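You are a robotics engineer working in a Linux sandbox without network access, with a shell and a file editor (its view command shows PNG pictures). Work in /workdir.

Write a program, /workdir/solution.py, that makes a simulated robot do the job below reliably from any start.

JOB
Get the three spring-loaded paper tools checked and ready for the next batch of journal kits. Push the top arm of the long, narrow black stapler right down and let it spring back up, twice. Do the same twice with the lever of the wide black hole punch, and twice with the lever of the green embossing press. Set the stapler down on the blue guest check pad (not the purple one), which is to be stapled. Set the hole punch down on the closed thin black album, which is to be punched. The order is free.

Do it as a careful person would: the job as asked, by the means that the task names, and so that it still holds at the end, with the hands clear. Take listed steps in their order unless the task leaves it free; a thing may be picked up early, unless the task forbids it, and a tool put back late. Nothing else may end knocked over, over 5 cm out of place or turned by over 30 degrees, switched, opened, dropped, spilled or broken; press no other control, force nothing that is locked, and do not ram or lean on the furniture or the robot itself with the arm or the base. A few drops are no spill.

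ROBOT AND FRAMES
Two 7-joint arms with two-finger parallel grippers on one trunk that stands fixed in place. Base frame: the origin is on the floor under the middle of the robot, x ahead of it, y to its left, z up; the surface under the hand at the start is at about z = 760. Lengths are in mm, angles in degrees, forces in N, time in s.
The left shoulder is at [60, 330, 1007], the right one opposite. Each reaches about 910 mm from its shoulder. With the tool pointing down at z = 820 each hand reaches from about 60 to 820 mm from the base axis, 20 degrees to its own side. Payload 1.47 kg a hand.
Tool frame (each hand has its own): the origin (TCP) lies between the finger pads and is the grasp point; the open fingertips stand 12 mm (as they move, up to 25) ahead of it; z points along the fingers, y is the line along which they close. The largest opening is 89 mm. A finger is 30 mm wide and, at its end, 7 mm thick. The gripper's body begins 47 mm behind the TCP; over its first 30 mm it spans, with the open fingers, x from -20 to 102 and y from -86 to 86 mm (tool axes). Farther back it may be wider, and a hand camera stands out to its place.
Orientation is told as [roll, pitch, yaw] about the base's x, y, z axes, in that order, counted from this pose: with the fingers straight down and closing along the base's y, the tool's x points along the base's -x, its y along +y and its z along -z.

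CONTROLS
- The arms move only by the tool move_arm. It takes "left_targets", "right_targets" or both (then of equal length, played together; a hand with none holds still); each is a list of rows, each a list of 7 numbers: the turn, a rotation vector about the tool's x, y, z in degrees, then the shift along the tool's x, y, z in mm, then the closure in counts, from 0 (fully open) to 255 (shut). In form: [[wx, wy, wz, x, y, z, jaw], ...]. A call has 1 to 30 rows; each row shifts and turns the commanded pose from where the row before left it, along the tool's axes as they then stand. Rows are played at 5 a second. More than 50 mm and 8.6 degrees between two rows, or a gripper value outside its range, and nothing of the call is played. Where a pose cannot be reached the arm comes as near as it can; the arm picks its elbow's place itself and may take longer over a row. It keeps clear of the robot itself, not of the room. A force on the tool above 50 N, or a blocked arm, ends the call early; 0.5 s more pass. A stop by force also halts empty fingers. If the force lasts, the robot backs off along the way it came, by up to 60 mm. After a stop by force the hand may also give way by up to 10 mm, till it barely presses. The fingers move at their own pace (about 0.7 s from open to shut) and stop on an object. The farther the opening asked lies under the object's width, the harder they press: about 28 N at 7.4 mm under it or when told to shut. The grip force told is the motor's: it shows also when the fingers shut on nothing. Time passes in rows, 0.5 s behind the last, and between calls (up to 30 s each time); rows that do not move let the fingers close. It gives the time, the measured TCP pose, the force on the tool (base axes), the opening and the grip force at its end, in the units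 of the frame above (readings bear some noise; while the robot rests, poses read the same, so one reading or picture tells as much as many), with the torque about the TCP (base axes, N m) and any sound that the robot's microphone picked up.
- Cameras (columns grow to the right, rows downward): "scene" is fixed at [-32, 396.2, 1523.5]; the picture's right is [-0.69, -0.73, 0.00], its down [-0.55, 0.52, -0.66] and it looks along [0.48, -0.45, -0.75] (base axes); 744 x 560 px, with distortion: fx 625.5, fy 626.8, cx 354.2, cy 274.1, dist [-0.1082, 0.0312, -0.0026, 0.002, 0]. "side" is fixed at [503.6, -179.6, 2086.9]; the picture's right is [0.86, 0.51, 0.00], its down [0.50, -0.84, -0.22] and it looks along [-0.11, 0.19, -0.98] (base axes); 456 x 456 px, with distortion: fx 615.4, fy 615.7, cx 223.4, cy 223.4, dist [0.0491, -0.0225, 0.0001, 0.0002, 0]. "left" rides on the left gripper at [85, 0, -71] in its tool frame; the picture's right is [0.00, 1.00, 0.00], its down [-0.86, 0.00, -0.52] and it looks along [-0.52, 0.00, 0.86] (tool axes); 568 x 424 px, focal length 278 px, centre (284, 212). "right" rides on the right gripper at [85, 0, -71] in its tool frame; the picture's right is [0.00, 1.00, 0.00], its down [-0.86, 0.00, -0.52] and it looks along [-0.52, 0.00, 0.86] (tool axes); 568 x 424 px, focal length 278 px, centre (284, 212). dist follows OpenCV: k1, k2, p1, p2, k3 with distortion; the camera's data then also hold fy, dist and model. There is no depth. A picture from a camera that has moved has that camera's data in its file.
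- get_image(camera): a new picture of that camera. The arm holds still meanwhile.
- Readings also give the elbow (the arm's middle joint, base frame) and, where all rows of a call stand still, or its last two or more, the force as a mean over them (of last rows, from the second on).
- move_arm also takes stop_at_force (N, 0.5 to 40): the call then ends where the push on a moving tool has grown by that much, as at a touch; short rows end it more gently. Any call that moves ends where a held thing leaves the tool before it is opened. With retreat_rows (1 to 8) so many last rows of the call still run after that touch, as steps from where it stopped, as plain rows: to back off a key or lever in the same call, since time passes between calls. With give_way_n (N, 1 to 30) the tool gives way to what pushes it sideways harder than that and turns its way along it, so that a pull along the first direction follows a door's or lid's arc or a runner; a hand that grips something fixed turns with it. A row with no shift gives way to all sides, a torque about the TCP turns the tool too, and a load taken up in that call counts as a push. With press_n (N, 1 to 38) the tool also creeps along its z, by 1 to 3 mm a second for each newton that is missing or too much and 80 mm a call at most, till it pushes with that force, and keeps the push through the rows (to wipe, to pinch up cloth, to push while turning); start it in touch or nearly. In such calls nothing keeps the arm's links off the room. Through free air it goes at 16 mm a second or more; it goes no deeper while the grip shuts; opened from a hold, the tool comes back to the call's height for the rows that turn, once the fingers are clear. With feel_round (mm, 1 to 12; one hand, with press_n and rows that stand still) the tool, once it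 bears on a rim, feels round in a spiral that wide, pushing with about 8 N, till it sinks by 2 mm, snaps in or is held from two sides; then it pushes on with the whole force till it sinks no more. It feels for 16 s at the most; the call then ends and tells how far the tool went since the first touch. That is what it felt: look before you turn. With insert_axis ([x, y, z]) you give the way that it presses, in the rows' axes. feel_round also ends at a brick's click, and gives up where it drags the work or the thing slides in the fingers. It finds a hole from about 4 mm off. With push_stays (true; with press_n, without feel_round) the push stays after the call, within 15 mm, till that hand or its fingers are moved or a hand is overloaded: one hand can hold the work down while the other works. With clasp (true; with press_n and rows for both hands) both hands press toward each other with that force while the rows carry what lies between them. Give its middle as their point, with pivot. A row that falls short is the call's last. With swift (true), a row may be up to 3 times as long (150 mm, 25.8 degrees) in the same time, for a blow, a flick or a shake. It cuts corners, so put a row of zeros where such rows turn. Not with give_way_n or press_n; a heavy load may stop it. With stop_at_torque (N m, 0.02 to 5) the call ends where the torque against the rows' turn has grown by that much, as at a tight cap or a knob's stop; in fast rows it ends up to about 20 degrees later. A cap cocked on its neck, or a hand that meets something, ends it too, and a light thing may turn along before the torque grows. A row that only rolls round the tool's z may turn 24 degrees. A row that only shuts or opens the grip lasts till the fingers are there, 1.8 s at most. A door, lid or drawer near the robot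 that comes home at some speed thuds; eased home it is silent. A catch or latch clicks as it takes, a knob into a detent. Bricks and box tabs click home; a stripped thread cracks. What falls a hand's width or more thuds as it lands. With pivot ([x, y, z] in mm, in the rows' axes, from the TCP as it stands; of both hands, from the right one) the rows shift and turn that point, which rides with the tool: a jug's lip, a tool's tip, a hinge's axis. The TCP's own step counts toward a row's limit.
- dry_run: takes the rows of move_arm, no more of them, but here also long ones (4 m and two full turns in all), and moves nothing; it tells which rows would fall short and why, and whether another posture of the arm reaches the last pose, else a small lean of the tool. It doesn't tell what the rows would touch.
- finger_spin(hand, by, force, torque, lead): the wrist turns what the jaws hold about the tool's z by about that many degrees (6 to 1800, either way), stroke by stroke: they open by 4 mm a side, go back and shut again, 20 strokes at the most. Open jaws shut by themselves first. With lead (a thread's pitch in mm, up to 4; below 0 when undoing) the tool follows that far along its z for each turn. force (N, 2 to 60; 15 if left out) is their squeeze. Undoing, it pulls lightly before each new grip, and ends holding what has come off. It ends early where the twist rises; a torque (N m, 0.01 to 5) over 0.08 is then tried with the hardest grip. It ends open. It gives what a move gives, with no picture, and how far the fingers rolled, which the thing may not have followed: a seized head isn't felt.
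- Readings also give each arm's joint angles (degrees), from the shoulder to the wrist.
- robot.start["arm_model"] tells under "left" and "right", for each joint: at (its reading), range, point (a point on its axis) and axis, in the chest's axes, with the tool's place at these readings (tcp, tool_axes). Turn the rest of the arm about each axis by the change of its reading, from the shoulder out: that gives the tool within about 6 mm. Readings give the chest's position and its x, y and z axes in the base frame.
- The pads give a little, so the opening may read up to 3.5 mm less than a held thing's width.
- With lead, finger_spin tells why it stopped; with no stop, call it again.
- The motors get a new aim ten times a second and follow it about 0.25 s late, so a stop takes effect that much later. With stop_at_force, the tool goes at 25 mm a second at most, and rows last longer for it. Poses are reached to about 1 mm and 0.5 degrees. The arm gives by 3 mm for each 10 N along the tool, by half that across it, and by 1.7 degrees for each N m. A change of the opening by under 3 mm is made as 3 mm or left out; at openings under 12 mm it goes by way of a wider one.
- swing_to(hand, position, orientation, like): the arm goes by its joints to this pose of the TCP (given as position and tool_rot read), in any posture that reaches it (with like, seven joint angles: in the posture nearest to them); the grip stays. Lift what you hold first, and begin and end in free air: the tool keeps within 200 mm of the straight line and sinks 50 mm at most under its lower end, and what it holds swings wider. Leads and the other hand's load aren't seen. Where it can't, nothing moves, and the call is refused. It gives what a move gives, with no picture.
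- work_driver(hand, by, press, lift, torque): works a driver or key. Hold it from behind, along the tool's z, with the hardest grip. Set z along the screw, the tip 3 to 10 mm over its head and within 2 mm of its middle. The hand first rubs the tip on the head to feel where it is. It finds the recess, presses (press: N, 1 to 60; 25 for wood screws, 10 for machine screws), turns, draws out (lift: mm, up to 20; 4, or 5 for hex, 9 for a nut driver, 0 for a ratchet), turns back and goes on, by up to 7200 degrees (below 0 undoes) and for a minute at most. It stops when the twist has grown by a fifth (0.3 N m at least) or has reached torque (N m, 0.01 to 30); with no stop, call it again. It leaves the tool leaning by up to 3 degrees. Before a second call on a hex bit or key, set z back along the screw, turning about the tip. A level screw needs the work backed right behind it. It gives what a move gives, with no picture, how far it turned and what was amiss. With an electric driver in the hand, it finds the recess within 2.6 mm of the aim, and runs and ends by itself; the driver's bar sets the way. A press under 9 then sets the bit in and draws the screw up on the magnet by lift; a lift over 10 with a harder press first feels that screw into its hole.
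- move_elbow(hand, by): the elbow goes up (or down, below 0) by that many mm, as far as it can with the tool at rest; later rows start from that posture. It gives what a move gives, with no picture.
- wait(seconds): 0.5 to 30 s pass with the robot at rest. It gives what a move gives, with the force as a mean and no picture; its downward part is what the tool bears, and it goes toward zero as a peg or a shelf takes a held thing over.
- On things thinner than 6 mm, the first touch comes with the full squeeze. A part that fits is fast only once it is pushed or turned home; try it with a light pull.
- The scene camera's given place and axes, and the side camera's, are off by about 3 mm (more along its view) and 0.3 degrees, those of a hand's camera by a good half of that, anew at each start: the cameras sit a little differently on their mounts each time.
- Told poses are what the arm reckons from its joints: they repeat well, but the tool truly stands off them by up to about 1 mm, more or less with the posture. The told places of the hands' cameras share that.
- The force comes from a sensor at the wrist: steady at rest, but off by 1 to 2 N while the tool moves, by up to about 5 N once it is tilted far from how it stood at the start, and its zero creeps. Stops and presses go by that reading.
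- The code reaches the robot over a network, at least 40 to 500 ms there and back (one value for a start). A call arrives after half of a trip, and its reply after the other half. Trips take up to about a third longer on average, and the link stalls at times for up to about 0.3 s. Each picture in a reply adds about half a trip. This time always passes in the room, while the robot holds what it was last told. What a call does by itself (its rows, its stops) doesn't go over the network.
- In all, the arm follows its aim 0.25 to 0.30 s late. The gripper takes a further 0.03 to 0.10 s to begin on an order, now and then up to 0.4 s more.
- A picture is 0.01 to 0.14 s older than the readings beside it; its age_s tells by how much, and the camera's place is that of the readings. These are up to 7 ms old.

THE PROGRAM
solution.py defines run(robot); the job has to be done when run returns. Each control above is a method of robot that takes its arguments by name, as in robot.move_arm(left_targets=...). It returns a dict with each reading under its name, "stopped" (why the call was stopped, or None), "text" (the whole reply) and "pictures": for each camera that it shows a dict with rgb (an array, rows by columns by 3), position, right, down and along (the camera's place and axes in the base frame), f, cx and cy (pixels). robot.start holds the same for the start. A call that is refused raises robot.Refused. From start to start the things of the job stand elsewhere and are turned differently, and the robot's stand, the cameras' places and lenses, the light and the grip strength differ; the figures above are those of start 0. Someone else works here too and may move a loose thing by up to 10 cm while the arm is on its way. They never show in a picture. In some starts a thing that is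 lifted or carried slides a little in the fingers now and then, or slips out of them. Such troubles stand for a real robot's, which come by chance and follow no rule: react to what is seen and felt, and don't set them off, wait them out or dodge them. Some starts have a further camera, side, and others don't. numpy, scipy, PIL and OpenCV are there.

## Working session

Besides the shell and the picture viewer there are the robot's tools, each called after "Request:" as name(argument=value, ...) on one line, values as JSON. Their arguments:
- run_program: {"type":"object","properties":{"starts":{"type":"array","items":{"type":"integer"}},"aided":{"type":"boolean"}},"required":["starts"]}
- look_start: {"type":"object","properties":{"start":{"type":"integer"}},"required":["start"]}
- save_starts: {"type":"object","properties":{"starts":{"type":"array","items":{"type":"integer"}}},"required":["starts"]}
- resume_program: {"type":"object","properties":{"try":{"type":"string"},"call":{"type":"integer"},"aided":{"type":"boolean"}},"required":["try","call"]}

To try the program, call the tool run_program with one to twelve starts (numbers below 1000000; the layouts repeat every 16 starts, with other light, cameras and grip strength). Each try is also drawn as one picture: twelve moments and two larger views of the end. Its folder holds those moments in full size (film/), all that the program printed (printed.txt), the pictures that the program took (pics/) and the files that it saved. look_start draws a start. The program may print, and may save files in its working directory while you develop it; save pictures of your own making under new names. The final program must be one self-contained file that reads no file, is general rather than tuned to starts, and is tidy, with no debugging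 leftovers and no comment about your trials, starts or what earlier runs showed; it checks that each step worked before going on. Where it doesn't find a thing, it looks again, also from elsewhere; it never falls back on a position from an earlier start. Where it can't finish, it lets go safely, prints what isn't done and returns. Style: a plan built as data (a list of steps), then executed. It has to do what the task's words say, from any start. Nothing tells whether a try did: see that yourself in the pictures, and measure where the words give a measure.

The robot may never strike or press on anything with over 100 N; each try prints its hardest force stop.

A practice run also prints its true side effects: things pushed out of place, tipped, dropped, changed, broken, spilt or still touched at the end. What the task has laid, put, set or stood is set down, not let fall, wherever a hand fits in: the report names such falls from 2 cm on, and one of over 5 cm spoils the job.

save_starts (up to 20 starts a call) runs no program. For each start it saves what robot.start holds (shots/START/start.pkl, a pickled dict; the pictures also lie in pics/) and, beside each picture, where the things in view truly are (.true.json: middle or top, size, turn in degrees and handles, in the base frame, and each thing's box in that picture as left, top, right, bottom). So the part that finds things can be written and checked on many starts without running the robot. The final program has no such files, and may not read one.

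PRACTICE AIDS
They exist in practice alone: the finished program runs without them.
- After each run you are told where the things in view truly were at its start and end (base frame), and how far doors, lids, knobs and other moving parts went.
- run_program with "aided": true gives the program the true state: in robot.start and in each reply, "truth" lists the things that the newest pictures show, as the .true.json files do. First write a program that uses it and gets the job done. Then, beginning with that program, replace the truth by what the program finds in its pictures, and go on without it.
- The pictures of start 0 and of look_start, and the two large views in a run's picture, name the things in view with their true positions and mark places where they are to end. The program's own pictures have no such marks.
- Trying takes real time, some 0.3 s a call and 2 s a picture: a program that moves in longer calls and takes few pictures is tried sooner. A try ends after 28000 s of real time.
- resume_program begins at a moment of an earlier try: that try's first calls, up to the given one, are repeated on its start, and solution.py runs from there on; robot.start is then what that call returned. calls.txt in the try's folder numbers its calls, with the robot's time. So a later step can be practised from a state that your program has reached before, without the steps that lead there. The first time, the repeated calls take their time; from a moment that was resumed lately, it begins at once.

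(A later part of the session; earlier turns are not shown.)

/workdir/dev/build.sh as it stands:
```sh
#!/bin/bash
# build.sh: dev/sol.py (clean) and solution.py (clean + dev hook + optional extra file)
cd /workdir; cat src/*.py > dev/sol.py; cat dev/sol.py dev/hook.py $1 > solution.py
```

Request:
run_program(starts=[64,81,66,74,75,106], aided=true)

```text
start 64: the program ran to its end; ended at 113 s after 66 calls; force stops 0; side effects: none; picture: runs/025_start64/film.png
truly, at the start (base frame, mm): stapler arm middle [367.0, 240.0, 801.0], turned to -0.0 degrees (shut 0.0, open 9.0); hole punch lever middle [331.0, 59.0, 818.0], turned to -0.0 degrees (shut 0.0, open 16.0); embossing press lever middle [368.0, -230.0, 808.0], turned to -13.0 degrees (shut -13.0, open 0.0); stapler middle [368.0, 241.0, 776.0], turned -138.0 degrees; guest check pad middle [630.0, 53.0, 771.0], turned -126.0 degrees; hole punch middle [321.0, 62.0, 779.0], turned 73.0 degrees; black album middle [576.0, -84.0, 766.0], turned 88.0 degrees; embossing press middle [385.0, -230.0, 781.0], turned -90.0 degrees; sleigh envelope middle [604.0, 276.0, 765.0], turned -113.0 degrees; black album cover middle [576.0, -81.0, 771.0], turned to -0.0 degrees (shut 0.0, open 178.0); teddy bear envelope middle [643.0, 268.0, 766.0], turned -113.0 degrees; grey receipt card middle [624.0, 363.0, 769.0], turned -92.0 degrees; cactus envelope middle [678.0, 255.0, 766.0], turned -114.0 degrees; top check of the blue pad middle [625.0, 56.0, 774.0], turned to -0.0 degrees (shut 0.0, open 170.0); manila tag card middle [624.0, 416.0, 768.0], turned -80.0 degrees; postage stamp middle [661.0, 368.0, 771.0], turned -111.0 degrees
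truly, at the end (base frame, mm): stapler arm middle [367.0, 240.0, 801.0], turned to -0.0 degrees (shut 0.0, open 9.0); hole punch lever middle [580.0, -73.0, 830.0], turned to -0.0 degrees (shut 0.0, open 16.0); embossing press lever middle [368.0, -230.0, 808.0], turned to -13.0 degrees (shut -13.0, open 0.0); stapler middle [368.0, 241.0, 776.0], turned -138.0 degrees; guest check pad middle [630.0, 53.0, 771.0], turned -126.0 degrees; hole punch middle [577.0, -83.0, 791.0], turned 163.0 degrees; black album middle [576.0, -84.0, 766.0], turned 88.0 degrees; framed journal card middle [575.0, -430.0, 760.0], turned -2.0 degrees; embossing press middle [385.0, -230.0, 781.0], turned -90.0 degrees; manila tag card middle [624.0, 416.0, 768.0], turned -80.0 degrees; grey receipt card middle [624.0, 363.0, 769.0], turned -92.0 degrees; kraft backing card middle [575.0, -285.0, 760.0], turned -92.0 degrees
truly, parts that move: stapler arm turns from 0 (shut) to 9 (open) degrees: -0 at the start, -0 to -0 on the way, -0 at the end; hole punch lever turns from 0 (shut) to 16 (open) degrees: -0 at the start, -0 to 0.8 on the way, -0 at the end; embossing press lever turns from -13 (shut) to 0 (open) degrees: -13 at the start, -13 to -13 on the way, -13 at the end; black album cover turns from 0 (shut) to 178 (open) degrees: -0 at the start, -0 to -0 on the way, -0 at the end; top check of the blue pad turns from 0 (shut) to 170 (open) degrees: -0 at the start, -0 to -0 on the way, -0 at the end; top check of the purple pad turns from 0 (shut) to 170 (open) degrees: -0 at the start, -0 to -0 on the way, -0 at the end; red marbled book cover turns from 0 (shut) to 178 (open) degrees: -0 at the start, -0 to -0 on the way, -0 at the end

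start 81: the program ran to its end; ended at 118 s after 65 calls; force stops 0; side effects: none; picture: runs/025_start81/film.png
truly, at the start (base frame, mm): stapler arm middle [635.0, 114.0, 801.0], turned to -0.0 degrees (shut 0.0, open 9.0); hole punch lever middle [487.0, -198.0, 818.0], turned to -0.0 degrees (shut 0.0, open 16.0); embossing press lever middle [567.0, -330.0, 808.0], turned to -13.0 degrees (shut -13.0, open 0.0); stapler middle [636.0, 114.0, 776.0], turned 156.0 degrees; guest check pad middle [830.0, -47.0, 771.0], turned -126.0 degrees; hole punch middle [497.0, -195.0, 779.0], turned -73.0 degrees; black album middle [776.0, -184.0, 766.0], turned 88.0 degrees; embossing press middle [585.0, -330.0, 781.0], turned -90.0 degrees
truly, at the end (base frame, mm): stapler arm middle [635.0, 114.0, 801.0], turned to -0.0 degrees (shut 0.0, open 9.0); hole punch lever middle [767.0, -181.0, 830.0], turned to -0.0 degrees (shut 0.0, open 16.0); embossing press lever middle [567.0, -330.0, 808.0], turned to -13.0 degrees (shut -13.0, open 0.0); stapler middle [636.0, 114.0, 776.0], turned 156.0 degrees; guest check pad middle [830.0, -47.0, 771.0], turned -126.0 degrees; hole punch middle [778.0, -181.0, 791.0], turned -92.0 degrees; black album middle [776.0, -184.0, 766.0], turned 88.0 degrees; embossing press middle [585.0, -330.0, 781.0], turned -90.0 degrees
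truly, parts that move: stapler arm turns from 0 (shut) to 9 (open) degrees: -0 at the start, -0 to -0 on the way, -0 at the end; hole punch lever turns from 0 (shut) to 16 (open) degrees: -0 at the start, -0 to 0.8 on the way, -0 at the end; embossing press lever turns from -13 (shut) to 0 (open) degrees: -13 at the start, -13 to -13 on the way, -13 at the end; black album cover turns from 0 (shut) to 178 (open) degrees: -0 at the start, -0 to -0 on the way, -0 at the end; top check of the blue pad turns from 0 (shut) to 170 (open) degrees: -0 at the start, -0 to -0 on the way, -0 at the end; top check of the purple pad turns from 0 (shut) to 170 (open) degrees: -0 at the start, -0 to -0 on the way, -0 at the end

start 66: the program ran to its end; ended at 136 s after 78 calls; force stops 0; side effects: none; picture: runs/025_start66/film.png
truly, at the start (base frame, mm): stapler arm middle [358.0, 225.0, 801.0], turned to -0.0 degrees (shut 0.0, open 9.0); hole punch lever middle [354.0, 63.0, 818.0], turned to -0.0 degrees (shut 0.0, open 16.0); embossing press lever middle [418.0, -180.0, 808.0], turned to -13.0 degrees (shut -13.0, open 0.0); stapler middle [359.0, 226.0, 776.0], turned -126.0 degrees; guest check pad middle [680.0, 103.0, 771.0], turned -126.0 degrees; hole punch middle [352.0, 73.0, 779.0], turned 10.0 degrees; black album middle [812.0, -72.0, 766.0], turned -79.0 degrees; embossing press middle [435.0, -180.0, 781.0], turned -90.0 degrees; sleigh envelope middle [654.0, 326.0, 765.0], turned -113.0 degrees; top check of the blue pad middle [675.0, 106.0, 774.0], turned to -0.0 degrees (shut 0.0, open 170.0); top check of the purple pad middle [683.0, 107.0, 767.0], turned to -0.0 degrees (shut 0.0, open 170.0); teddy bear envelope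 middle [693.0, 318.0, 766.0], turned -113.0 degrees; guest check pad middle [688.0, 105.0, 764.0], turned -115.0 degrees; kraft backing card middle [625.0, -235.0, 760.0], turned -92.0 degrees
truly, at the end (base frame, mm): stapler arm middle [358.0, 225.0, 801.0], turned to -0.0 degrees (shut 0.0, open 9.0); hole punch lever middle [800.0, -73.0, 830.0], turned to -0.0 degrees (shut 0.0, open 16.0); embossing press lever middle [418.0, -180.0, 808.0], turned to -13.0 degrees (shut -13.0, open 0.0); stapler middle [359.0, 226.0, 776.0], turned -126.0 degrees; guest check pad middle [680.0, 103.0, 771.0], turned -126.0 degrees; hole punch middle [810.0, -71.0, 791.0], turned -79.0 degrees; black album middle [812.0, -72.0, 766.0], turned -79.0 degrees; framed journal card middle [625.0, -380.0, 760.0], turned -2.0 degrees
truly, parts that move: stapler arm turns from 0 (shut) to 9 (open) degrees: -0 at the start, -0 to -0 on the way, -0 at the end; hole punch lever turns from 0 (shut) to 16 (open) degrees: -0 at the start, -0 to 0.8 on the way, -0 at the end; embossing press lever turns from -13 (shut) to 0 (open) degrees: -13 at the start, -13 to -13 on the way, -13 at the end; top check of the blue pad turns from 0 (shut) to 170 (open) degrees: -0 at the start, -0 to -0 on the way, -0 at the end; top check of the purple pad turns from 0 (shut) to 170 (open) degrees: -0 at the start, -0 to -0 on the way, -0 at the end; black album cover turns from 0 (shut) to 178 (open) degrees: -0 at the start, -0 to -0 on the way, -0 at the end; red marbled book cover turns from 0 (shut) to 178 (open) degrees: -0 at the start, -0 to -0 on the way, -0 at the end; blue ink pad lid turns from 0 (shut) to 180 (open) degrees: 180 at the start, 180 to 180 on the way, 180 at the end

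start 74: the program ran to its end; ended at 120 s after 66 calls; force stops 0; side effects: none; picture: runs/025_start74/film.png
truly, at the start (base frame, mm): stapler arm middle [437.0, 422.0, 801.0], turned to -0.0 degrees (shut 0.0, open 9.0); hole punch lever middle [485.0, 124.0, 818.0], turned to -0.0 degrees (shut 0.0, open 16.0); embossing press lever middle [468.0, -180.0, 808.0], turned to -13.0 degrees (shut -13.0, open 0.0); stapler middle [437.0, 421.0, 776.0], turned 95.0 degrees; guest check pad middle [730.0, 103.0, 771.0], turned -126.0 degrees; hole punch middle [487.0, 134.0, 779.0], turned -13.0 degrees; black album middle [718.0, -75.0, 766.0], turned 92.0 degrees; embossing press middle [485.0, -180.0, 781.0], turned -90.0 degrees; black album cover middle [718.0, -72.0, 771.0], turned to -0.0 degrees (shut 0.0, open 178.0); kraft backing card middle [675.0, -235.0, 760.0], turned -92.0 degrees; top check of the blue pad middle [725.0, 106.0, 774.0], turned to -0.0 degrees (shut 0.0, open 170.0); top check of the purple pad middle [733.0, 107.0, 767.0], turned to -0.0 degrees (shut 0.0, open 170.0); guest check pad middle [738.0, 105.0, 764.0], turned -115.0 degrees; sleigh envelope middle [704.0, 326.0, 765.0], turned -113.0 degrees
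truly, at the end (base frame, mm): stapler arm middle [437.0, 422.0, 801.0], turned to -0.0 degrees (shut 0.0, open 9.0); hole punch lever middle [711.0, -77.0, 830.0], turned to -0.0 degrees (shut 0.0, open 16.0); embossing press lever middle [468.0, -180.0, 808.0], turned to -13.0 degrees (shut -13.0, open 0.0); stapler middle [437.0, 421.0, 776.0], turned 95.0 degrees; guest check pad middle [730.0, 103.0, 771.0], turned -126.0 degrees; hole punch middle [721.0, -76.0, 791.0], turned -85.0 degrees; black album middle [718.0, -75.0, 766.0], turned 92.0 degrees
truly, parts that move: stapler arm turns from 0 (shut) to 9 (open) degrees: -0 at the start, -0 to -0 on the way, -0 at the end; hole punch lever turns from 0 (shut) to 16 (open) degrees: -0 at the start, -0 to 0.9 on the way, -0 at the end; embossing press lever turns from -13 (shut) to 0 (open) degrees: -13 at the start, -13 to -13 on the way, -13 at the end; black album cover turns from 0 (shut) to 178 (open) degrees: -0 at the start, -0 to -0 on the way, -0 at the end; top check of the blue pad turns from 0 (shut) to 170 (open) degrees: -0 at the start, -0 to -0 on the way, -0 at the end; top check of the purple pad turns from 0 (shut) to 170 (open) degrees: -0 at the start, -0 to -0 on the way, -0 at the end

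start 75: the program ran to its end; ended at 103 s after 59 calls; force stops 0; side effects: none; picture: runs/025_start75/film.png
truly, at the start (base frame, mm): stapler arm middle [413.0, 377.0, 801.0], turned to -0.0 degrees (shut 0.0, open 9.0); hole punch lever middle [455.0, -29.0, 818.0], turned to -0.0 degrees (shut 0.0, open 16.0); embossing press lever middle [418.0, -230.0, 808.0], turned to -13.0 degrees (shut -13.0, open 0.0); stapler middle [412.0, 378.0, 776.0], turned -35.0 degrees; guest check pad middle [680.0, 53.0, 771.0], turned -126.0 degrees; hole punch middle [465.0, -28.0, 779.0], turned -83.0 degrees; black album middle [626.0, -84.0, 766.0], turned 88.0 degrees; embossing press middle [435.0, -230.0, 781.0], turned -90.0 degrees; black album cover middle [626.0, -81.0, 771.0], turned to -0.0 degrees (shut 0.0, open 178.0)
truly, at the end (base frame, mm): stapler arm middle [413.0, 377.0, 801.0], turned to -0.0 degrees (shut 0.0, open 9.0); hole punch lever middle [619.0, -82.0, 830.0], turned to -0.0 degrees (shut 0.0, open 16.0); embossing press lever middle [418.0, -230.0, 808.0], turned to -13.0 degrees (shut -13.0, open 0.0); stapler middle [412.0, 378.0, 776.0], turned -35.0 degrees; guest check pad middle [680.0, 53.0, 771.0], turned -126.0 degrees; hole punch middle [629.0, -83.0, 791.0], turned -93.0 degrees; black album middle [626.0, -84.0, 766.0], turned 88.0 degrees; embossing press middle [435.0, -230.0, 781.0], turned -90.0 degrees; framed journal card middle [625.0, -430.0, 760.0], turned -2.0 degrees
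truly, parts that move: stapler arm turns from 0 (shut) to 9 (open) degrees: -0 at the start, -0 to -0 on the way, -0 at the end; hole punch lever turns from 0 (shut) to 16 (open) degrees: -0 at the start, -0 to 1.1 on the way, -0 at the end; embossing press lever turns from -13 (shut) to 0 (open) degrees: -13 at the start, -13 to -13 on the way, -13 at the end; black album cover turns from 0 (shut) to 178 (open) degrees: -0 at the start, -0 to -0 on the way, -0 at the end; top check of the blue pad turns from 0 (shut) to 170 (open) degrees: -0 at the start, -0 to -0 on the way, -0 at the end; top check of the purple pad turns from 0 (shut) to 170 (open) degrees: -0 at the start, -0 to -0 on the way, -0 at the end

start 106: the program ran to its end; ended at 111 s after 67 calls; force stops 0; side effects: none; picture: runs/025_start106/film.png
truly, at the start (base frame, mm): stapler arm middle [437.0, 422.0, 801.0], turned to -0.0 degrees (shut 0.0, open 9.0); hole punch lever middle [485.0, 124.0, 818.0], turned to -0.0 degrees (shut 0.0, open 16.0); embossing press lever middle [468.0, -180.0, 808.0], turned to -13.0 degrees (shut -13.0, open 0.0); stapler middle [437.0, 421.0, 776.0], turned 95.0 degrees; guest check pad middle [730.0, 103.0, 771.0], turned -126.0 degrees; hole punch middle [487.0, 134.0, 779.0], turned -13.0 degrees; black album middle [718.0, -75.0, 766.0], turned 92.0 degrees; embossing press middle [485.0, -180.0, 781.0], turned -90.0 degrees; black album cover middle [718.0, -72.0, 771.0], turned to -0.0 degrees (shut 0.0, open 178.0)
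truly, at the end (base frame, mm): stapler arm middle [437.0, 422.0, 801.0], turned to -0.0 degrees (shut 0.0, open 9.0); hole punch lever middle [704.0, -74.0, 830.0], turned to -0.0 degrees (shut 0.0, open 16.0); embossing press lever middle [468.0, -180.0, 808.0], turned to -13.0 degrees (shut -13.0, open 0.0); stapler middle [437.0, 421.0, 776.0], turned 95.0 degrees; guest check pad middle [730.0, 103.0, 771.0], turned -126.0 degrees; hole punch middle [714.0, -73.0, 791.0], turned -88.0 degrees; black album middle [718.0, -75.0, 766.0], turned 92.0 degrees
truly, parts that move: stapler arm turns from 0 (shut) to 9 (open) degrees: -0 at the start, -0 to -0 on the way, -0 at the end; hole punch lever turns from 0 (shut) to 16 (open) degrees: -0 at the start, -0 to 1.1 on the way, -0 at the end; embossing press lever turns from -13 (shut) to 0 (open) degrees: -13 at the start, -13 to -13 on the way, -13 at the end; black album cover turns from 0 (shut) to 178 (open) degrees: -0 at the start, -0 to -0 on the way, -0 at the end; top check of the blue pad turns from 0 (shut) to 170 (open) degrees: -0 at the start, -0 to -0 on the way, -0 at the end; top check of the purple pad turns from 0 (shut) to 170 (open) degrees: -0 at the start, -0 to -0 on the way, -0 at the end
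```

```bash
cd /workdir; python dev/t_pinch.py '025_' | cut -c1-190; grep -c "stopped in row" runs/025_*/dev.txt
```

```text
025_start106 ho r w9.5..9.5 tilt 111111111111111110 Fclose [-0.1 -0.1  0. ] side 0.6 0.77/0.17 -5.2,-1.5,-2.5 | 0.92/0.33 -6.5,-0.0,-2.0 | 0.51/0.20 -5.0,1.7,0.1
025_start64 ho l w9.4..9.4 tilt 000011111111111110 Fclose [-0.3  0.1 -0.1] side 1.7 0.88/0.40 3.0,0.4,-0.4 | 0.86/0.54 1.2,0.6,0.1 | 0.61/0.49 10.3,0.3,-0.3
025_start66 ho r w9.6..9.6 tilt 1111111111111111111100 Fclose [0.  0.1 0.1] side 2.3 0.33/0.28 -1.0,-3.2,-2.1 | 0.70/0.24 -0.4,-3.2,-2.7 | 0.43/0.40 -0.4,-0.5,-0.9 | 0.67/0.45 0.3,-2.2,1.0
025_start74 ho r w9.7..9.7 tilt 11111111111111100 Fclose [ 0.2 -0.1  0.2] side 1.5 0.66/0.16 1.8,-4.2,-1.9 | 0.83/0.35 3.1,-4.2,-1.6 | 0.54/0.32 2.3,-7.0,-4.1
025_start75 ho r w9.6..9.6 tilt 11111111111110 Fclose [ 0.1 -0.1  0. ] side 1.0 0.60/0.14 -2.1,-0.8,2.8 | 0.81/0.26 0.4,-0.5,1.7 | 0.68/0.43 0.8,-1.4,0.5
025_start81 ho r w9.7..9.7 tilt 00010011100000000 Fclose [-0.1  0.   0.2] side 1.3 0.45/0.13 -1.6,-0.3,3.3 | 0.55/0.20 1.5,-0.7,0.6 | 0.80/0.36 0.7,-0.0,-0.2
runs/025_start106/dev.txt:0
runs/025_start64/dev.txt:0
runs/025_start66/dev.txt:0
runs/025_start74/dev.txt:0
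runs/025_start75/dev.txt:0
runs/025_start81/dev.txt:0
```

```bash
cd /workdir; dev/build.sh; cp dev/sol.py solution.py; cp solution.py final_v2.py; awk 'length>120{print FNR": "length}' solution.py; tail -5 solution.py
```

```text
def run(robot):
    cell = Cell(robot)
    execute(make_plan(cell), cell)
```

Request:
run_program(starts=[112,113,114,115,124,125,126,127,2020,3033,40410,50507])

```text
start 112: the program ran to its end; ended at 353 s after 195 calls; force stops 0; side effects: none; picture: runs/026_start112/film.png
truly, at the start (base frame, mm): stapler arm middle [367.0, 240.0, 801.0], turned to -0.0 degrees (shut 0.0, open 9.0); hole punch lever middle [331.0, 59.0, 818.0], turned to -0.0 degrees (shut 0.0, open 16.0); embossing press lever middle [368.0, -230.0, 808.0], turned to -13.0 degrees (shut -13.0, open 0.0); stapler middle [368.0, 241.0, 776.0], turned -138.0 degrees; guest check pad middle [630.0, 53.0, 771.0], turned -126.0 degrees; hole punch middle [321.0, 62.0, 779.0], turned 73.0 degrees; black album middle [576.0, -84.0, 766.0], turned 88.0 degrees; embossing press middle [385.0, -230.0, 781.0], turned -90.0 degrees; black album cover middle [576.0, -81.0, 771.0], turned to -0.0 degrees (shut 0.0, open 178.0); top check of the blue pad middle [625.0, 56.0, 774.0], turned to -0.0 degrees (shut 0.0, open 170.0); kraft backing card middle [575.0, -285.0, 760.0], turned -92.0 degrees; top check of the purple pad middle [633.0, 57.0, 767.0], turned to -0.0 degrees (shut 0.0, open 170.0); guest check pad middle [638.0, 55.0, 764.0], turned -115.0 degrees
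truly, at the end (base frame, mm): stapler arm middle [629.0, 55.0, 815.0], turned to -0.0 degrees (shut 0.0, open 9.0); hole punch lever middle [573.0, -77.0, 830.0], turned to -0.0 degrees (shut 0.0, open 16.0); embossing press lever middle [368.0, -230.0, 808.0], turned to -13.0 degrees (shut -13.0, open 0.0); stapler middle [627.0, 56.0, 790.0], turned -36.0 degrees; guest check pad middle [629.0, 53.0, 770.0], turned -126.0 degrees; hole punch middle [573.0, -88.0, 791.0], turned -179.0 degrees; black album middle [576.0, -84.0, 766.0], turned 88.0 degrees; framed journal card middle [575.0, -430.0, 760.0], turned -2.0 degrees; embossing press middle [385.0, -230.0, 781.0], turned -90.0 degrees; manila tag card middle [624.0, 417.0, 768.0], turned -80.0 degrees; grey receipt card middle [624.0, 364.0, 769.0], turned -92.0 degrees; kraft backing card middle [575.0, -285.0, 760.0], turned -92.0 degrees
truly, parts that move: stapler arm turns from 0 (shut) to 9 (open) degrees: -0 at the start, -0 to 9 on the way, -0 at the end; hole punch lever turns from 0 (shut) to 16 (open) degrees: -0 at the start, -0 to 16 on the way, -0 at the end; embossing press lever turns from -13 (shut) to 0 (open) degrees: -13 at the start, -13 to 0 on the way, -13 at the end; black album cover turns from 0 (shut) to 178 (open) degrees: -0 at the start, -0 to -0 on the way, -0 at the end; top check of the blue pad turns from 0 (shut) to 170 (open) degrees: -0 at the start, -0 to -0 on the way, -0 at the end; top check of the purple pad turns from 0 (shut) to 170 (open) degrees: -0 at the start, -0 to -0 on the way, -0 at the end; red marbled book cover turns from 0 (shut) to 178 (open) degrees: -0 at the start, -0 to -0 on the way, -0 at the end
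set the stapler on the blue guest check pad: the stapler slid in the fingers
done: work the lever of the stapler 2 times
done: work the lever of the hole punch 2 times
done: work the lever of the embossing press 2 times
done: set the hole punch on the black album
done: set the stapler on the blue guest check pad

start 113: the program ran to its end; ended at 297 s after 173 calls; force stops 0; side effects: none; picture: runs/026_start113/film.png
truly, at the start (base frame, mm): stapler arm middle [635.0, 114.0, 801.0], turned to -0.0 degrees (shut 0.0, open 9.0); hole punch lever middle [487.0, -198.0, 818.0], turned to -0.0 degrees (shut 0.0, open 16.0); embossing press lever middle [567.0, -330.0, 808.0], turned to -13.0 degrees (shut -13.0, open 0.0); stapler middle [636.0, 114.0, 776.0], turned 156.0 degrees; guest check pad middle [830.0, -47.0, 771.0], turned -126.0 degrees; hole punch middle [497.0, -195.0, 779.0], turned -73.0 degrees; black album middle [776.0, -184.0, 766.0], turned 88.0 degrees; embossing press middle [585.0, -330.0, 781.0], turned -90.0 degrees; sleigh envelope middle [804.0, 176.0, 765.0], turned -113.0 degrees
truly, at the end (base frame, mm): stapler arm middle [828.0, -48.0, 815.0], turned to -0.0 degrees (shut 0.0, open 9.0); hole punch lever middle [766.0, -182.0, 830.0], turned to -0.0 degrees (shut 0.0, open 16.0); embossing press lever middle [568.0, -330.0, 808.0], turned to -13.0 degrees (shut -13.0, open 0.0); stapler middle [830.0, -49.0, 789.0], turned 145.0 degrees; guest check pad middle [830.0, -47.0, 770.0], turned -126.0 degrees; hole punch middle [776.0, -183.0, 791.0], turned -91.0 degrees; black album middle [776.0, -184.0, 766.0], turned 88.0 degrees; embossing press middle [585.0, -330.0, 781.0], turned -90.0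 degrees
truly, parts that move: stapler arm turns from 0 (shut) to 9 (open) degrees: -0 at the start, -0 to 9 on the way, -0 at the end; hole punch lever turns from 0 (shut) to 16 (open) degrees: -0 at the start, -0 to 16 on the way, -0 at the end; embossing press lever turns from -13 (shut) to 0 (open) degrees: -13 at the start, -13 to 0 on the way, -13 at the end; top check of the blue pad turns from 0 (shut) to 170 (open) degrees: -0 at the start, -0 to -0 on the way, -0 at the end; top check of the purple pad turns from 0 (shut) to 170 (open) degrees: -0 at the start, -0 to -0 on the way, -0 at the end; black album cover turns from 0 (shut) to 178 (open) degrees: -0 at the start, -0 to -0 on the way, -0 at the end
done: work the lever of the stapler 2 times
done: work the lever of the hole punch 2 times
done: work the lever of the embossing press 2 times
done: set the hole punch on the black album
done: set the stapler on the blue guest check pad

start 114: the program ran to its end; ended at 304 s after 184 calls; force stops 0; side effects: none; picture: runs/026_start114/film.png
truly, at the start (base frame, mm): stapler arm middle [358.0, 225.0, 801.0], turned to -0.0 degrees (shut 0.0, open 9.0); hole punch lever middle [354.0, 63.0, 818.0], turned to -0.0 degrees (shut 0.0, open 16.0); embossing press lever middle [418.0, -180.0, 808.0], turned to -13.0 degrees (shut -13.0, open 0.0); stapler middle [359.0, 226.0, 776.0], turned -126.0 degrees; guest check pad middle [680.0, 103.0, 771.0], turned -126.0 degrees; hole punch middle [352.0, 73.0, 779.0], turned 10.0 degrees; black album middle [812.0, -72.0, 766.0], turned -79.0 degrees; embossing press middle [435.0, -180.0, 781.0], turned -90.0 degrees; kraft backing card middle [625.0, -235.0, 760.0],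 turned -92.0 degrees
truly, at the end (base frame, mm): stapler arm middle [681.0, 106.0, 815.0], turned to -0.0 degrees (shut 0.0, open 9.0); hole punch lever middle [801.0, -77.0, 830.0], turned to -0.0 degrees (shut 0.0, open 16.0); embossing press lever middle [418.0, -180.0, 808.0], turned to -13.0 degrees (shut -13.0, open 0.0); stapler middle [680.0, 107.0, 790.0], turned -36.0 degrees; guest check pad middle [680.0, 103.0, 770.0], turned -126.0 degrees; hole punch middle [811.0, -75.0, 791.0], turned -79.0 degrees; black album middle [812.0, -72.0, 766.0], turned -79.0 degrees; framed journal card middle [625.0, -380.0, 760.0], turned -2.0 degrees
truly, parts that move: stapler arm turns from 0 (shut) to 9 (open) degrees: -0 at the start, -0 to 9 on the way, -0 at the end; hole punch lever turns from 0 (shut) to 16 (open) degrees: -0 at the start, -0 to 16 on the way, -0 at the end; embossing press lever turns from -13 (shut) to 0 (open) degrees: -13 at the start, -13 to 0 on the way, -13 at the end; top check of the blue pad turns from 0 (shut) to 170 (open) degrees: -0 at the start, -0 to -0 on the way, -0 at the end; top check of the purple pad turns from 0 (shut) to 170 (open) degrees: -0 at the start, -0 to -0 on the way, -0 at the end; black album cover turns from 0 (shut) to 178 (open) degrees: -0 at the start, -0 to -0 on the way, -0 at the end; red marbled book cover turns from 0 (shut) to 178 (open) degrees: -0 at the start, -0 to -0 on the way, -0 at the end; blue ink pad lid turns from 0 (shut) to 180 (open) degrees: 180 at the start, 180 to 180 on the way, 180 at the end
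done: work the lever of the stapler 2 times
done: work the lever of the hole punch 2 times
done: work the lever of the embossing press 2 times
done: set the stapler on the blue guest check pad
done: set the hole punch on the black album

start 115: the program ran to its end; ended at 322 s after 176 calls; force stops 0; side effects: none; picture: runs/026_start115/film.png
truly, at the start (base frame, mm): stapler arm middle [621.0, 62.0, 801.0], turned to -0.0 degrees (shut 0.0, open 9.0); hole punch lever middle [475.0, -71.0, 818.0], turned to -0.0 degrees (shut 0.0, open 16.0); embossing press lever middle [568.0, -230.0, 808.0], turned to -13.0 degrees (shut -13.0, open 0.0); stapler middle [622.0, 61.0, 776.0], turned 132.0 degrees; guest check pad middle [830.0, 53.0, 771.0], turned -126.0 degrees; hole punch middle [472.0, -81.0, 779.0], turned 165.0 degrees; black album middle [879.0, -123.0, 766.0], turned 79.0 degrees; embossing press middle [585.0, -230.0, 781.0], turned -90.0 degrees
truly, at the end (base frame, mm): stapler arm middle [831.0, 52.0, 815.0], turned to -0.0 degrees (shut 0.0, open 9.0); hole punch lever middle [887.0, -111.0, 830.0], turned to -0.0 degrees (shut 0.0, open 16.0); embossing press lever middle [568.0, -230.0, 808.0], turned to -13.0 degrees (shut -13.0, open 0.0); stapler middle [832.0, 52.0, 790.0], turned 145.0 degrees; guest check pad middle [830.0, 53.0, 770.0], turned -126.0 degrees; hole punch middle [885.0, -121.0, 791.0], turned 167.0 degrees; black album middle [880.0, -122.0, 766.0], turned 79.0 degrees
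truly, parts that move: stapler arm turns from 0 (shut) to 9 (open) degrees: -0 at the start, -0 to 9 on the way, -0 at the end; hole punch lever turns from 0 (shut) to 16 (open) degrees: -0 at the start, -0 to 16 on the way, -0 at the end; embossing press lever turns from -13 (shut) to 0 (open) degrees: -13 at the start, -13 to 0 on the way, -13 at the end; top check of the blue pad turns from 0 (shut) to 170 (open) degrees: -0 at the start, -0 to -0 on the way, -0 at the end; top check of the purple pad turns from 0 (shut) to 170 (open) degrees: -0 at the start, -0 to -0 on the way, -0 at the end; black album cover turns from 0 (shut) to 178 (open) degrees: -0 at the start, -0 to -0 on the way, -0 at the end; red marbled book cover turns from 0 (shut) to 178 (open) degrees: -0 at the start, -0 to -0 on the way, -0 at the end
done: work the lever of the stapler 2 times
done: work the lever of the hole punch 2 times
done: work the lever of the embossing press 2 times
done: set the stapler on the blue guest check pad
done: set the hole punch on the black album

start 124: the program ran to its end; ended at 276 s after 174 calls; force stops 0; side effects: none; picture: runs/026_start124/film.png
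truly, at the start (base frame, mm): stapler arm middle [372.0, 152.0, 801.0], turned to -0.0 degrees (shut 0.0, open 9.0); hole punch lever middle [487.0, -127.0, 818.0], turned to -0.0 degrees (shut 0.0, open 16.0); embossing press lever middle [467.0, -330.0, 808.0], turned to -13.0 degrees (shut -13.0, open 0.0); stapler middle [373.0, 153.0, 776.0], turned -114.0 degrees; guest check pad middle [730.0, -47.0, 771.0], turned -126.0 degrees; hole punch middle [483.0, -117.0, 779.0], turned 20.0 degrees; black album middle [652.0, -230.0, 766.0], turned -180.0 degrees; embossing press middle [485.0, -330.0, 781.0], turned -90.0 degrees; black album cover middle [648.0, -230.0, 771.0], turned to -0.0 degrees (shut 0.0, open 178.0)
truly, at the end (base frame, mm): stapler arm middle [731.0, -48.0, 815.0], turned to -0.0 degrees (shut 0.0, open 9.0); hole punch lever middle [649.0, -237.0, 830.0], turned to -0.0 degrees (shut 0.0, open 16.0); embossing press lever middle [468.0, -330.0, 808.0], turned to -13.0 degrees (shut -13.0, open 0.0); stapler middle [730.0, -47.0, 790.0], turned -37.0 degrees; guest check pad middle [730.0, -47.0, 770.0], turned -126.0 degrees; hole punch middle [652.0, -227.0, 791.0], turned -15.0 degrees; black album middle [652.0, -230.0, 766.0], turned -180.0 degrees; embossing press middle [485.0, -330.0, 781.0], turned -90.0 degrees
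truly, parts that move: stapler arm turns from 0 (shut) to 9 (open) degrees: -0 at the start, -0 to 9 on the way, -0 at the end; hole punch lever turns from 0 (shut) to 16 (open) degrees: -0 at the start, -0 to 16 on the way, -0 at the end; embossing press lever turns from -13 (shut) to 0 (open) degrees: -13 at the start, -13 to 0 on the way, -13 at the end; black album cover turns from 0 (shut) to 178 (open) degrees: -0 at the start, -0 to -0 on the way, -0 at the end; top check of the blue pad turns from 0 (shut) to 170 (open) degrees: -0 at the start, -0 to -0 on the way, -0 at the end; top check of the purple pad turns from 0 (shut) to 170 (open) degrees: -0 at the start, -0 to -0 on the way, -0 at the end
done: work the lever of the stapler 2 times
done: work the lever of the hole punch 2 times
done: work the lever of the embossing press 2 times
done: set the stapler on the blue guest check pad
done: set the hole punch on the black album

start 125: the program ran to its end; ended at 313 s after 173 calls; force stops 0; side effects: none; picture: runs/026_start125/film.png
truly, at the start (base frame, mm): stapler arm middle [509.0, 139.0, 801.0], turned to -0.0 degrees (shut 0.0, open 9.0); hole punch lever middle [445.0, -52.0, 818.0], turned to -0.0 degrees (shut 0.0, open 16.0); embossing press lever middle [518.0, -230.0, 808.0], turned to -13.0 degrees (shut -13.0, open 0.0); stapler middle [510.0, 138.0, 776.0], turned 140.0 degrees; guest check pad middle [780.0, 53.0, 771.0], turned -126.0 degrees; hole punch middle [441.0, -42.0, 779.0], turned 22.0 degrees; black album middle [726.0, -84.0, 766.0], turned 88.0 degrees; embossing press middle [535.0, -230.0, 781.0], turned -90.0 degrees; sleigh envelope middle [754.0, 276.0, 765.0], turned -113.0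 degrees; top check of the blue pad middle [775.0, 56.0, 774.0], turned to -0.0 degrees (shut 0.0, open 170.0); top check of the purple pad middle [783.0, 57.0, 767.0], turned to -0.0 degrees (shut 0.0, open 170.0)
truly, at the end (base frame, mm): stapler arm middle [780.0, 51.0, 815.0], turned to -0.0 degrees (shut 0.0, open 9.0); hole punch lever middle [729.0, -98.0, 830.0], turned to -0.0 degrees (shut 0.0, open 16.0); embossing press lever middle [518.0, -230.0, 808.0], turned to -13.0 degrees (shut -13.0, open 0.0); stapler middle [782.0, 50.0, 789.0], turned 144.0 degrees; guest check pad middle [780.0, 53.0, 770.0], turned -126.0 degrees; hole punch middle [729.0, -88.0, 791.0], turned 3.0 degrees; black album middle [726.0, -85.0, 766.0], turned 87.0 degrees
truly, parts that move: stapler arm turns from 0 (shut) to 9 (open) degrees: -0 at the start, -0 to 9 on the way, -0 at the end; hole punch lever turns from 0 (shut) to 16 (open) degrees: -0 at the start, -0 to 16 on the way, -0 at the end; embossing press lever turns from -13 (shut) to 0 (open) degrees: -13 at the start, -13 to 0 on the way, -13 at the end; top check of the blue pad turns from 0 (shut) to 170 (open) degrees: -0 at the start, -0 to -0 on the way, -0 at the end; top check of the purple pad turns from 0 (shut) to 170 (open) degrees: -0 at the start, -0 to -0 on the way, -0 at the end; black album cover turns from 0 (shut) to 178 (open) degrees: -0 at the start, -0 to -0 on the way, -0 at the end
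done: work the lever of the stapler 2 times
done: work the lever of the hole punch 2 times
done: work the lever of the embossing press 2 times
done: set the stapler on the blue guest check pad
done: set the hole punch on the black album

start 126: the program ran to its end; ended at 372 s after 194 calls; force stops 0; side effects: none; picture: runs/026_start126/film.png
truly, at the start (base frame, mm): stapler arm middle [521.0, 447.0, 801.0], turned to -0.0 degrees (shut 0.0, open 9.0); hole punch lever middle [533.0, 287.0, 818.0], turned to -0.0 degrees (shut 0.0, open 16.0); embossing press lever middle [518.0, -130.0, 808.0], turned to -13.0 degrees (shut -13.0, open 0.0); stapler middle [520.0, 448.0, 776.0], turned -41.0 degrees; guest check pad middle [780.0, 153.0, 771.0], turned -126.0 degrees; hole punch middle [528.0, 278.0, 779.0], turned 153.0 degrees; black album middle [805.0, -30.0, 766.0], turned 108.0 degrees; embossing press middle [535.0, -130.0, 781.0], turned -90.0 degrees
truly, at the end (base frame, mm): stapler arm middle [778.0, 153.0, 815.0], turned to -0.0 degrees (shut 0.0, open 9.0); hole punch lever middle [804.0, -19.0, 830.0], turned to -0.0 degrees (shut 0.0, open 16.0); embossing press lever middle [518.0, -130.0, 808.0], turned to -13.0 degrees (shut -13.0, open 0.0); stapler middle [779.0, 153.0, 790.0], turned 144.0 degrees; guest check pad middle [779.0, 153.0, 770.0], turned -126.0 degrees; hole punch middle [805.0, -29.0, 791.0], turned -177.0 degrees; black album middle [805.0, -30.0, 766.0], turned 108.0 degrees
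truly, parts that move: stapler arm turns from 0 (shut) to 9 (open) degrees: -0 at the start, -0 to 9 on the way, -0 at the end; hole punch lever turns from 0 (shut) to 16 (open) degrees: -0 at the start, -0 to 16 on the way, -0 at the end; embossing press lever turns from -13 (shut) to 0 (open) degrees: -13 at the start, -13 to 0 on the way, -13 at the end; top check of the blue pad turns from 0 (shut) to 170 (open) degrees: -0 at the start, -0 to -0 on the way, -0 at the end; top check of the purple pad turns from 0 (shut) to 170 (open) degrees: -0 at the start, -0 to -0 on the way, -0 at the end; black album cover turns from 0 (shut) to 178 (open) degrees: -0 at the start, -0 to -0 on the way, -0 at the end; red marbled book cover turns from 0 (shut) to 178 (open) degrees: -0 at the start, -0 to -0 on the way, -0 at the end
done: work the lever of the stapler 2 times
done: work the lever of the hole punch 2 times
done: work the lever of the embossing press 2 times
done: set the stapler on the blue guest check pad
done: set the hole punch on the black album

start 127: the program ran to its end; ended at 264 s after 165 calls; force stops 0; side effects: none; picture: runs/026_start127/film.png
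truly, at the start (base frame, mm): stapler arm middle [392.0, 124.0, 801.0], turned to -0.0 degrees (shut 0.0, open 9.0); hole punch lever middle [402.0, -70.0, 818.0], turned to -0.0 degrees (shut 0.0, open 16.0); embossing press lever middle [368.0, -230.0, 808.0], turned to -13.0 degrees (shut -13.0, open 0.0); stapler middle [391.0, 125.0, 776.0], turned -67.0 degrees; guest check pad middle [630.0, 53.0, 771.0], turned -126.0 degrees; hole punch middle [408.0, -79.0, 779.0], turned -146.0 degrees; black album middle [670.0, -134.0, 766.0], turned 83.0 degrees; embossing press middle [385.0, -230.0, 781.0], turned -90.0 degrees; top check of the blue pad middle [625.0, 56.0, 774.0], turned to -0.0 degrees (shut 0.0, open 170.0); sleigh envelope middle [604.0, 276.0, 765.0], turned -113.0 degrees; top check of the purple pad middle [633.0, 57.0, 767.0], turned to -0.0 degrees (shut 0.0, open 170.0); guest check pad middle [638.0, 55.0, 764.0], turned -115.0 degrees; teddy bear envelope middle [643.0, 268.0, 766.0], turned -113.0 degrees; coffee dyed paper middle [690.0, 203.0, 763.0], turned -90.0 degrees; cactus envelope middle [678.0, 256.0, 766.0], turned -114.0 degrees; manila divider middle [694.0, 247.0, 763.0], turned -117.0 degrees
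truly, at the end (base frame, mm): stapler arm middle [631.0, 49.0, 815.0], turned to -0.0 degrees (shut 0.0, open 9.0); hole punch lever middle [659.0, -133.0, 830.0], turned to -0.0 degrees (shut 0.0, open 16.0); embossing press lever middle [368.0, -230.0, 808.0], turned to -13.0 degrees (shut -13.0, open 0.0); stapler middle [630.0, 51.0, 790.0], turned -35.0 degrees; guest check pad middle [630.0, 53.0, 770.0], turned -126.0 degrees; hole punch middle [669.0, -134.0, 791.0], turned -96.0 degrees; black album middle [670.0, -134.0, 766.0], turned 83.0 degrees; framed journal card middle [575.0, -430.0, 760.0], turned -2.0 degrees; embossing press middle [385.0, -230.0, 781.0], turned -90.0 degrees; manila tag card middle [624.0, 416.0, 768.0], turned -80.0 degrees; grey receipt card middle [624.0, 363.0, 769.0], turned -92.0 degrees; kraft backing card middle [575.0, -285.0, 760.0], turned -92.0 degrees
truly, parts that move: stapler arm turns from 0 (shut) to 9 (open) degrees: -0 at the start, -0 to 9 on the way, -0 at the end; hole punch lever turns from 0 (shut) to 16 (open) degrees: -0 at the start, -0 to 16 on the way, -0 at the end; embossing press lever turns from -13 (shut) to 0 (open) degrees: -13 at the start, -13 to 0 on the way, -13 at the end; top check of the blue pad turns from 0 (shut) to 170 (open) degrees: -0 at the start, -0 to -0 on the way, -0 at the end; top check of the purple pad turns from 0 (shut) to 170 (open) degrees: -0 at the start, -0 to -0 on the way, -0 at the end; black album cover turns from 0 (shut) to 178 (open) degrees: -0 at the start, -0 to -0 on the way, -0 at the end
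done: work the lever of the stapler 2 times
done: work the lever of the hole punch 2 times
done: work the lever of the embossing press 2 times
done: set the stapler on the blue guest check pad
done: set the hole punch on the black album

start 2020: the program ran to its end; ended at 314 s after 171 calls; force stops 0; side effects: none; picture: runs/026_start2020/film.png
truly, at the start (base frame, mm): stapler arm middle [325.0, 113.0, 801.0], turned to -0.0 degrees (shut 0.0, open 9.0); hole punch lever middle [397.0, -59.0, 818.0], turned to -0.0 degrees (shut 0.0, open 16.0); embossing press lever middle [418.0, -230.0, 808.0], turned to -13.0 degrees (shut -13.0, open 0.0); stapler middle [324.0, 112.0, 776.0], turned 35.0 degrees; guest check pad middle [680.0, 53.0, 771.0], turned -126.0 degrees; hole punch middle [400.0, -69.0, 779.0], turned -166.0 degrees; black album middle [626.0, -84.0, 766.0], turned 88.0 degrees; top check of the blue pad middle [675.0, 56.0, 774.0], turned to -0.0 degrees (shut 0.0, open 170.0); top check of the purple pad middle [683.0, 57.0, 767.0], turned to -0.0 degrees (shut 0.0, open 170.0); guest check pad middle [688.0, 55.0, 764.0], turned -115.0 degrees; embossing press middle [435.0, -230.0, 781.0], turned -90.0 degrees; sleigh envelope middle [654.0, 276.0, 765.0], turned -113.0 degrees; black album cover middle [626.0, -81.0, 771.0], turned to -0.0 degrees (shut 0.0, open 178.0); teddy bear envelope middle [693.0, 268.0, 766.0], turned -113.0 degrees; coffee dyed paper middle [740.0, 203.0, 763.0], turned -90.0 degrees; cactus envelope middle [728.0, 255.0, 766.0], turned -114.0 degrees
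truly, at the end (base frame, mm): stapler arm middle [677.0, 57.0, 815.0], turned to -0.0 degrees (shut 0.0, open 9.0); hole punch lever middle [617.0, -81.0, 830.0], turned to -0.0 degrees (shut 0.0, open 16.0); embossing press lever middle [418.0, -230.0, 808.0], turned to -13.0 degrees (shut -13.0, open 0.0); stapler middle [679.0, 56.0, 790.0], turned 144.0 degrees; guest check pad middle [680.0, 53.0, 770.0], turned -126.0 degrees; hole punch middle [627.0, -82.0, 791.0], turned -92.0 degrees; black album middle [626.0, -84.0, 766.0], turned 88.0 degrees; embossing press middle [435.0, -230.0, 781.0], turned -90.0 degrees; framed journal card middle [625.0, -430.0, 760.0], turned -2.0 degrees
truly, parts that move: stapler arm turns from 0 (shut) to 9 (open) degrees: -0 at the start, -0 to 9 on the way, -0 at the end; hole punch lever turns from 0 (shut) to 16 (open) degrees: -0 at the start, -0 to 16 on the way, -0 at the end; embossing press lever turns from -13 (shut) to 0 (open) degrees: -13 at the start, -13 to 0 on the way, -13 at the end; top check of the blue pad turns from 0 (shut) to 170 (open) degrees: -0 at the start, -0 to -0 on the way, -0 at the end; top check of the purple pad turns from 0 (shut) to 170 (open) degrees: -0 at the start, -0 to -0 on the way, -0 at the end; black album cover turns from 0 (shut) to 178 (open) degrees: -0 at the start, -0 to -0 on the way, -0 at the end
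done: work the lever of the stapler 2 times
done: work the lever of the hole punch 2 times
done: work the lever of the embossing press 2 times
done: set the stapler on the blue guest check pad
done: set the hole punch on the black album

start 3033: the program ran to its end; ended at 407 s after 207 calls; force stops 0; side effects: none; picture: runs/026_start3033/film.png
truly, at the start (base frame, mm): stapler arm middle [569.0, 428.0, 801.0], turned to -0.0 degrees (shut 0.0, open 9.0); hole punch lever middle [451.0, 116.0, 818.0], turned to -0.0 degrees (shut 0.0, open 16.0); embossing press lever middle [518.0, -180.0, 808.0], turned to -13.0 degrees (shut -13.0, open 0.0); stapler middle [569.0, 427.0, 776.0], turned 76.0 degrees; guest check pad middle [780.0, 103.0, 771.0], turned -126.0 degrees; hole punch middle [446.0, 125.0, 779.0], turned 28.0 degrees; black album middle [726.0, -34.0, 766.0], turned 88.0 degrees; embossing press middle [535.0, -180.0, 781.0], turned -90.0 degrees
truly, at the end (base frame, mm): stapler arm middle [782.0, 103.0, 815.0], turned to -0.0 degrees (shut 0.0, open 9.0); hole punch lever middle [728.0, -40.0, 830.0], turned to -0.0 degrees (shut 0.0, open 16.0); embossing press lever middle [518.0, -180.0, 808.0], turned to -13.0 degrees (shut -13.0, open 0.0); stapler middle [783.0, 103.0, 790.0], turned 145.0 degrees; guest check pad middle [780.0, 103.0, 770.0], turned -126.0 degrees; hole punch middle [728.0, -30.0, 791.0], turned -1.0 degrees; black album middle [726.0, -34.0, 766.0], turned 88.0 degrees
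truly, parts that move: stapler arm turns from 0 (shut) to 9 (open) degrees: -0 at the start, -0 to 9 on the way, -0 at the end; hole punch lever turns from 0 (shut) to 16 (open) degrees: -0 at the start, -0 to 16 on the way, -0 at the end; embossing press lever turns from -13 (shut) to 0 (open) degrees: -13 at the start, -13 to 0 on the way, -13 at the end; black album cover turns from 0 (shut) to 178 (open) degrees: -0 at the start, -0 to -0 on the way, -0 at the end; top check of the blue pad turns from 0 (shut) to 170 (open) degrees: -0 at the start, -0 to -0 on the way, -0 at the end; top check of the purple pad turns from 0 (shut) to 170 (open) degrees: -0 at the start, -0 to -0 on the way, -0 at the end
set the stapler on the blue guest check pad: the stapler slid in the fingers
done: work the lever of the stapler 2 times
done: work the lever of the hole punch 2 times
done: work the lever of the embossing press 2 times
done: set the stapler on the blue guest check pad
done: set the hole punch on the black album

start 40410: the program ran to its end; ended at 361 s after 182 calls; force stops 0; side effects: none; picture: runs/026_start40410/film.png
truly, at the start (base frame, mm): stapler arm middle [437.0, 422.0, 801.0], turned to -0.0 degrees (shut 0.0, open 9.0); hole punch lever middle [485.0, 124.0, 818.0], turned to -0.0 degrees (shut 0.0, open 16.0); embossing press lever middle [468.0, -180.0, 808.0], turned to -13.0 degrees (shut -13.0, open 0.0); stapler middle [437.0, 421.0, 776.0], turned 95.0 degrees; guest check pad middle [730.0, 103.0, 771.0], turned -126.0 degrees; hole punch middle [487.0, 134.0, 779.0], turned -13.0 degrees; black album middle [718.0, -75.0, 766.0], turned 92.0 degrees; sleigh envelope middle [704.0, 326.0, 765.0], turned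 -113.0 degrees; embossing press middle [485.0, -180.0, 781.0], turned -90.0 degrees; grey receipt card middle [724.0, 413.0, 769.0], turned -92.0 degrees; manila tag card middle [724.0, 466.0, 768.0], turned -80.0 degrees; teddy bear envelope middle [743.0, 318.0, 766.0], turned -113.0 degrees; postage stamp middle [756.0, 441.0, 771.0], turned -125.0 degrees; postage stamp middle [761.0, 418.0, 771.0], turned -111.0 degrees; vellum stamp envelope middle [773.0, 435.0, 771.0], turned -97.0 degrees; postage stamp middle [771.0, 450.0, 771.0], turned -63.0 degrees
truly, at the end (base frame, mm): stapler arm middle [732.0, 103.0, 815.0], turned to -0.0 degrees (shut 0.0, open 9.0); hole punch lever middle [709.0, -75.0, 830.0], turned to -0.0 degrees (shut 0.0, open 16.0); embossing press lever middle [468.0, -180.0, 808.0], turned to -13.0 degrees (shut -13.0, open 0.0); stapler middle [733.0, 102.0, 790.0], turned 144.0 degrees; guest check pad middle [730.0, 103.0, 770.0], turned -126.0 degrees; hole punch middle [719.0, -75.0, 791.0], turned -88.0 degrees; black album middle [718.0, -75.0, 766.0], turned 92.0 degrees
truly, parts that move: stapler arm turns from 0 (shut) to 9 (open) degrees: -0 at the start, -0 to 9 on the way, -0 at the end; hole punch lever turns from 0 (shut) to 16 (open) degrees: -0 at the start, -0 to 16 on the way, -0 at the end; embossing press lever turns from -13 (shut) to 0 (open) degrees: -13 at the start, -13 to 0 on the way, -13 at the end; top check of the blue pad turns from 0 (shut) to 170 (open) degrees: -0 at the start, -0 to -0 on the way, -0 at the end; top check of the purple pad turns from 0 (shut) to 170 (open) degrees: -0 at the start, -0 to -0 on the way, -0 at the end; black album cover turns from 0 (shut) to 178 (open) degrees: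 -0 at the start, -0 to -0 on the way, -0 at the end
done: work the lever of the stapler 2 times
done: work the lever of the hole punch 2 times
done: work the lever of the embossing press 2 times
done: set the stapler on the blue guest check pad
done: set the hole punch on the black album

start 50507: the program ran to its end; ended at 362 s after 171 calls; force stops 0; side effects: none; picture: runs/026_start50507/film.png
truly, at the start (base frame, mm): stapler arm middle [413.0, 377.0, 801.0], turned to -0.0 degrees (shut 0.0, open 9.0); hole punch lever middle [455.0, -29.0, 818.0], turned to -0.0 degrees (shut 0.0, open 16.0); embossing press lever middle [418.0, -230.0, 808.0], turned to -13.0 degrees (shut -13.0, open 0.0); stapler middle [412.0, 378.0, 776.0], turned -35.0 degrees; guest check pad middle [680.0, 53.0, 771.0], turned -126.0 degrees; hole punch middle [465.0, -28.0, 779.0], turned -83.0 degrees; black album middle [626.0, -84.0, 766.0], turned 88.0 degrees; embossing press middle [435.0, -230.0, 781.0], turned -90.0 degrees; black album cover middle [626.0, -81.0, 771.0], turned to -0.0 degrees (shut 0.0, open 178.0); kraft backing card middle [625.0, -285.0, 760.0], turned -92.0 degrees
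truly, at the end (base frame, mm): stapler arm middle [682.0, 52.0, 815.0], turned to -0.0 degrees (shut 0.0, open 9.0); hole punch lever middle [617.0, -83.0, 830.0], turned to -0.0 degrees (shut 0.0, open 16.0); embossing press lever middle [418.0, -230.0, 808.0], turned to -13.0 degrees (shut -13.0, open 0.0); stapler middle [681.0, 53.0, 790.0], turned -35.0 degrees; guest check pad middle [681.0, 52.0, 770.0], turned -126.0 degrees; hole punch middle [628.0, -83.0, 791.0], turned -93.0 degrees; black album middle [626.0, -84.0, 766.0], turned 88.0 degrees; embossing press middle [435.0, -230.0, 781.0], turned -90.0 degrees; framed journal card middle [625.0, -430.0, 760.0], turned -2.0 degrees
truly, parts that move: stapler arm turns from 0 (shut) to 9 (open) degrees: -0 at the start, -0 to 9 on the way, -0 at the end; hole punch lever turns from 0 (shut) to 16 (open) degrees: -0 at the start, -0 to 16 on the way, -0 at the end; embossing press lever turns from -13 (shut) to 0 (open) degrees: -13 at the start, -13 to 0 on the way, -13 at the end; black album cover turns from 0 (shut) to 178 (open) degrees: -0 at the start, -0 to -0 on the way, -0 at the end; top check of the blue pad turns from 0 (shut) to 170 (open) degrees: -0 at the start, -0 to -0 on the way, -0 at the end; top check of the purple pad turns from 0 (shut) to 170 (open) degrees: -0 at the start, -0 to -0 on the way, -0 at the end
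done: work the lever of the stapler 2 times
done: work the lever of the hole punch 2 times
done: work the lever of the embossing press 2 times
done: set the stapler on the blue guest check pad
done: set the hole punch on the black album
```

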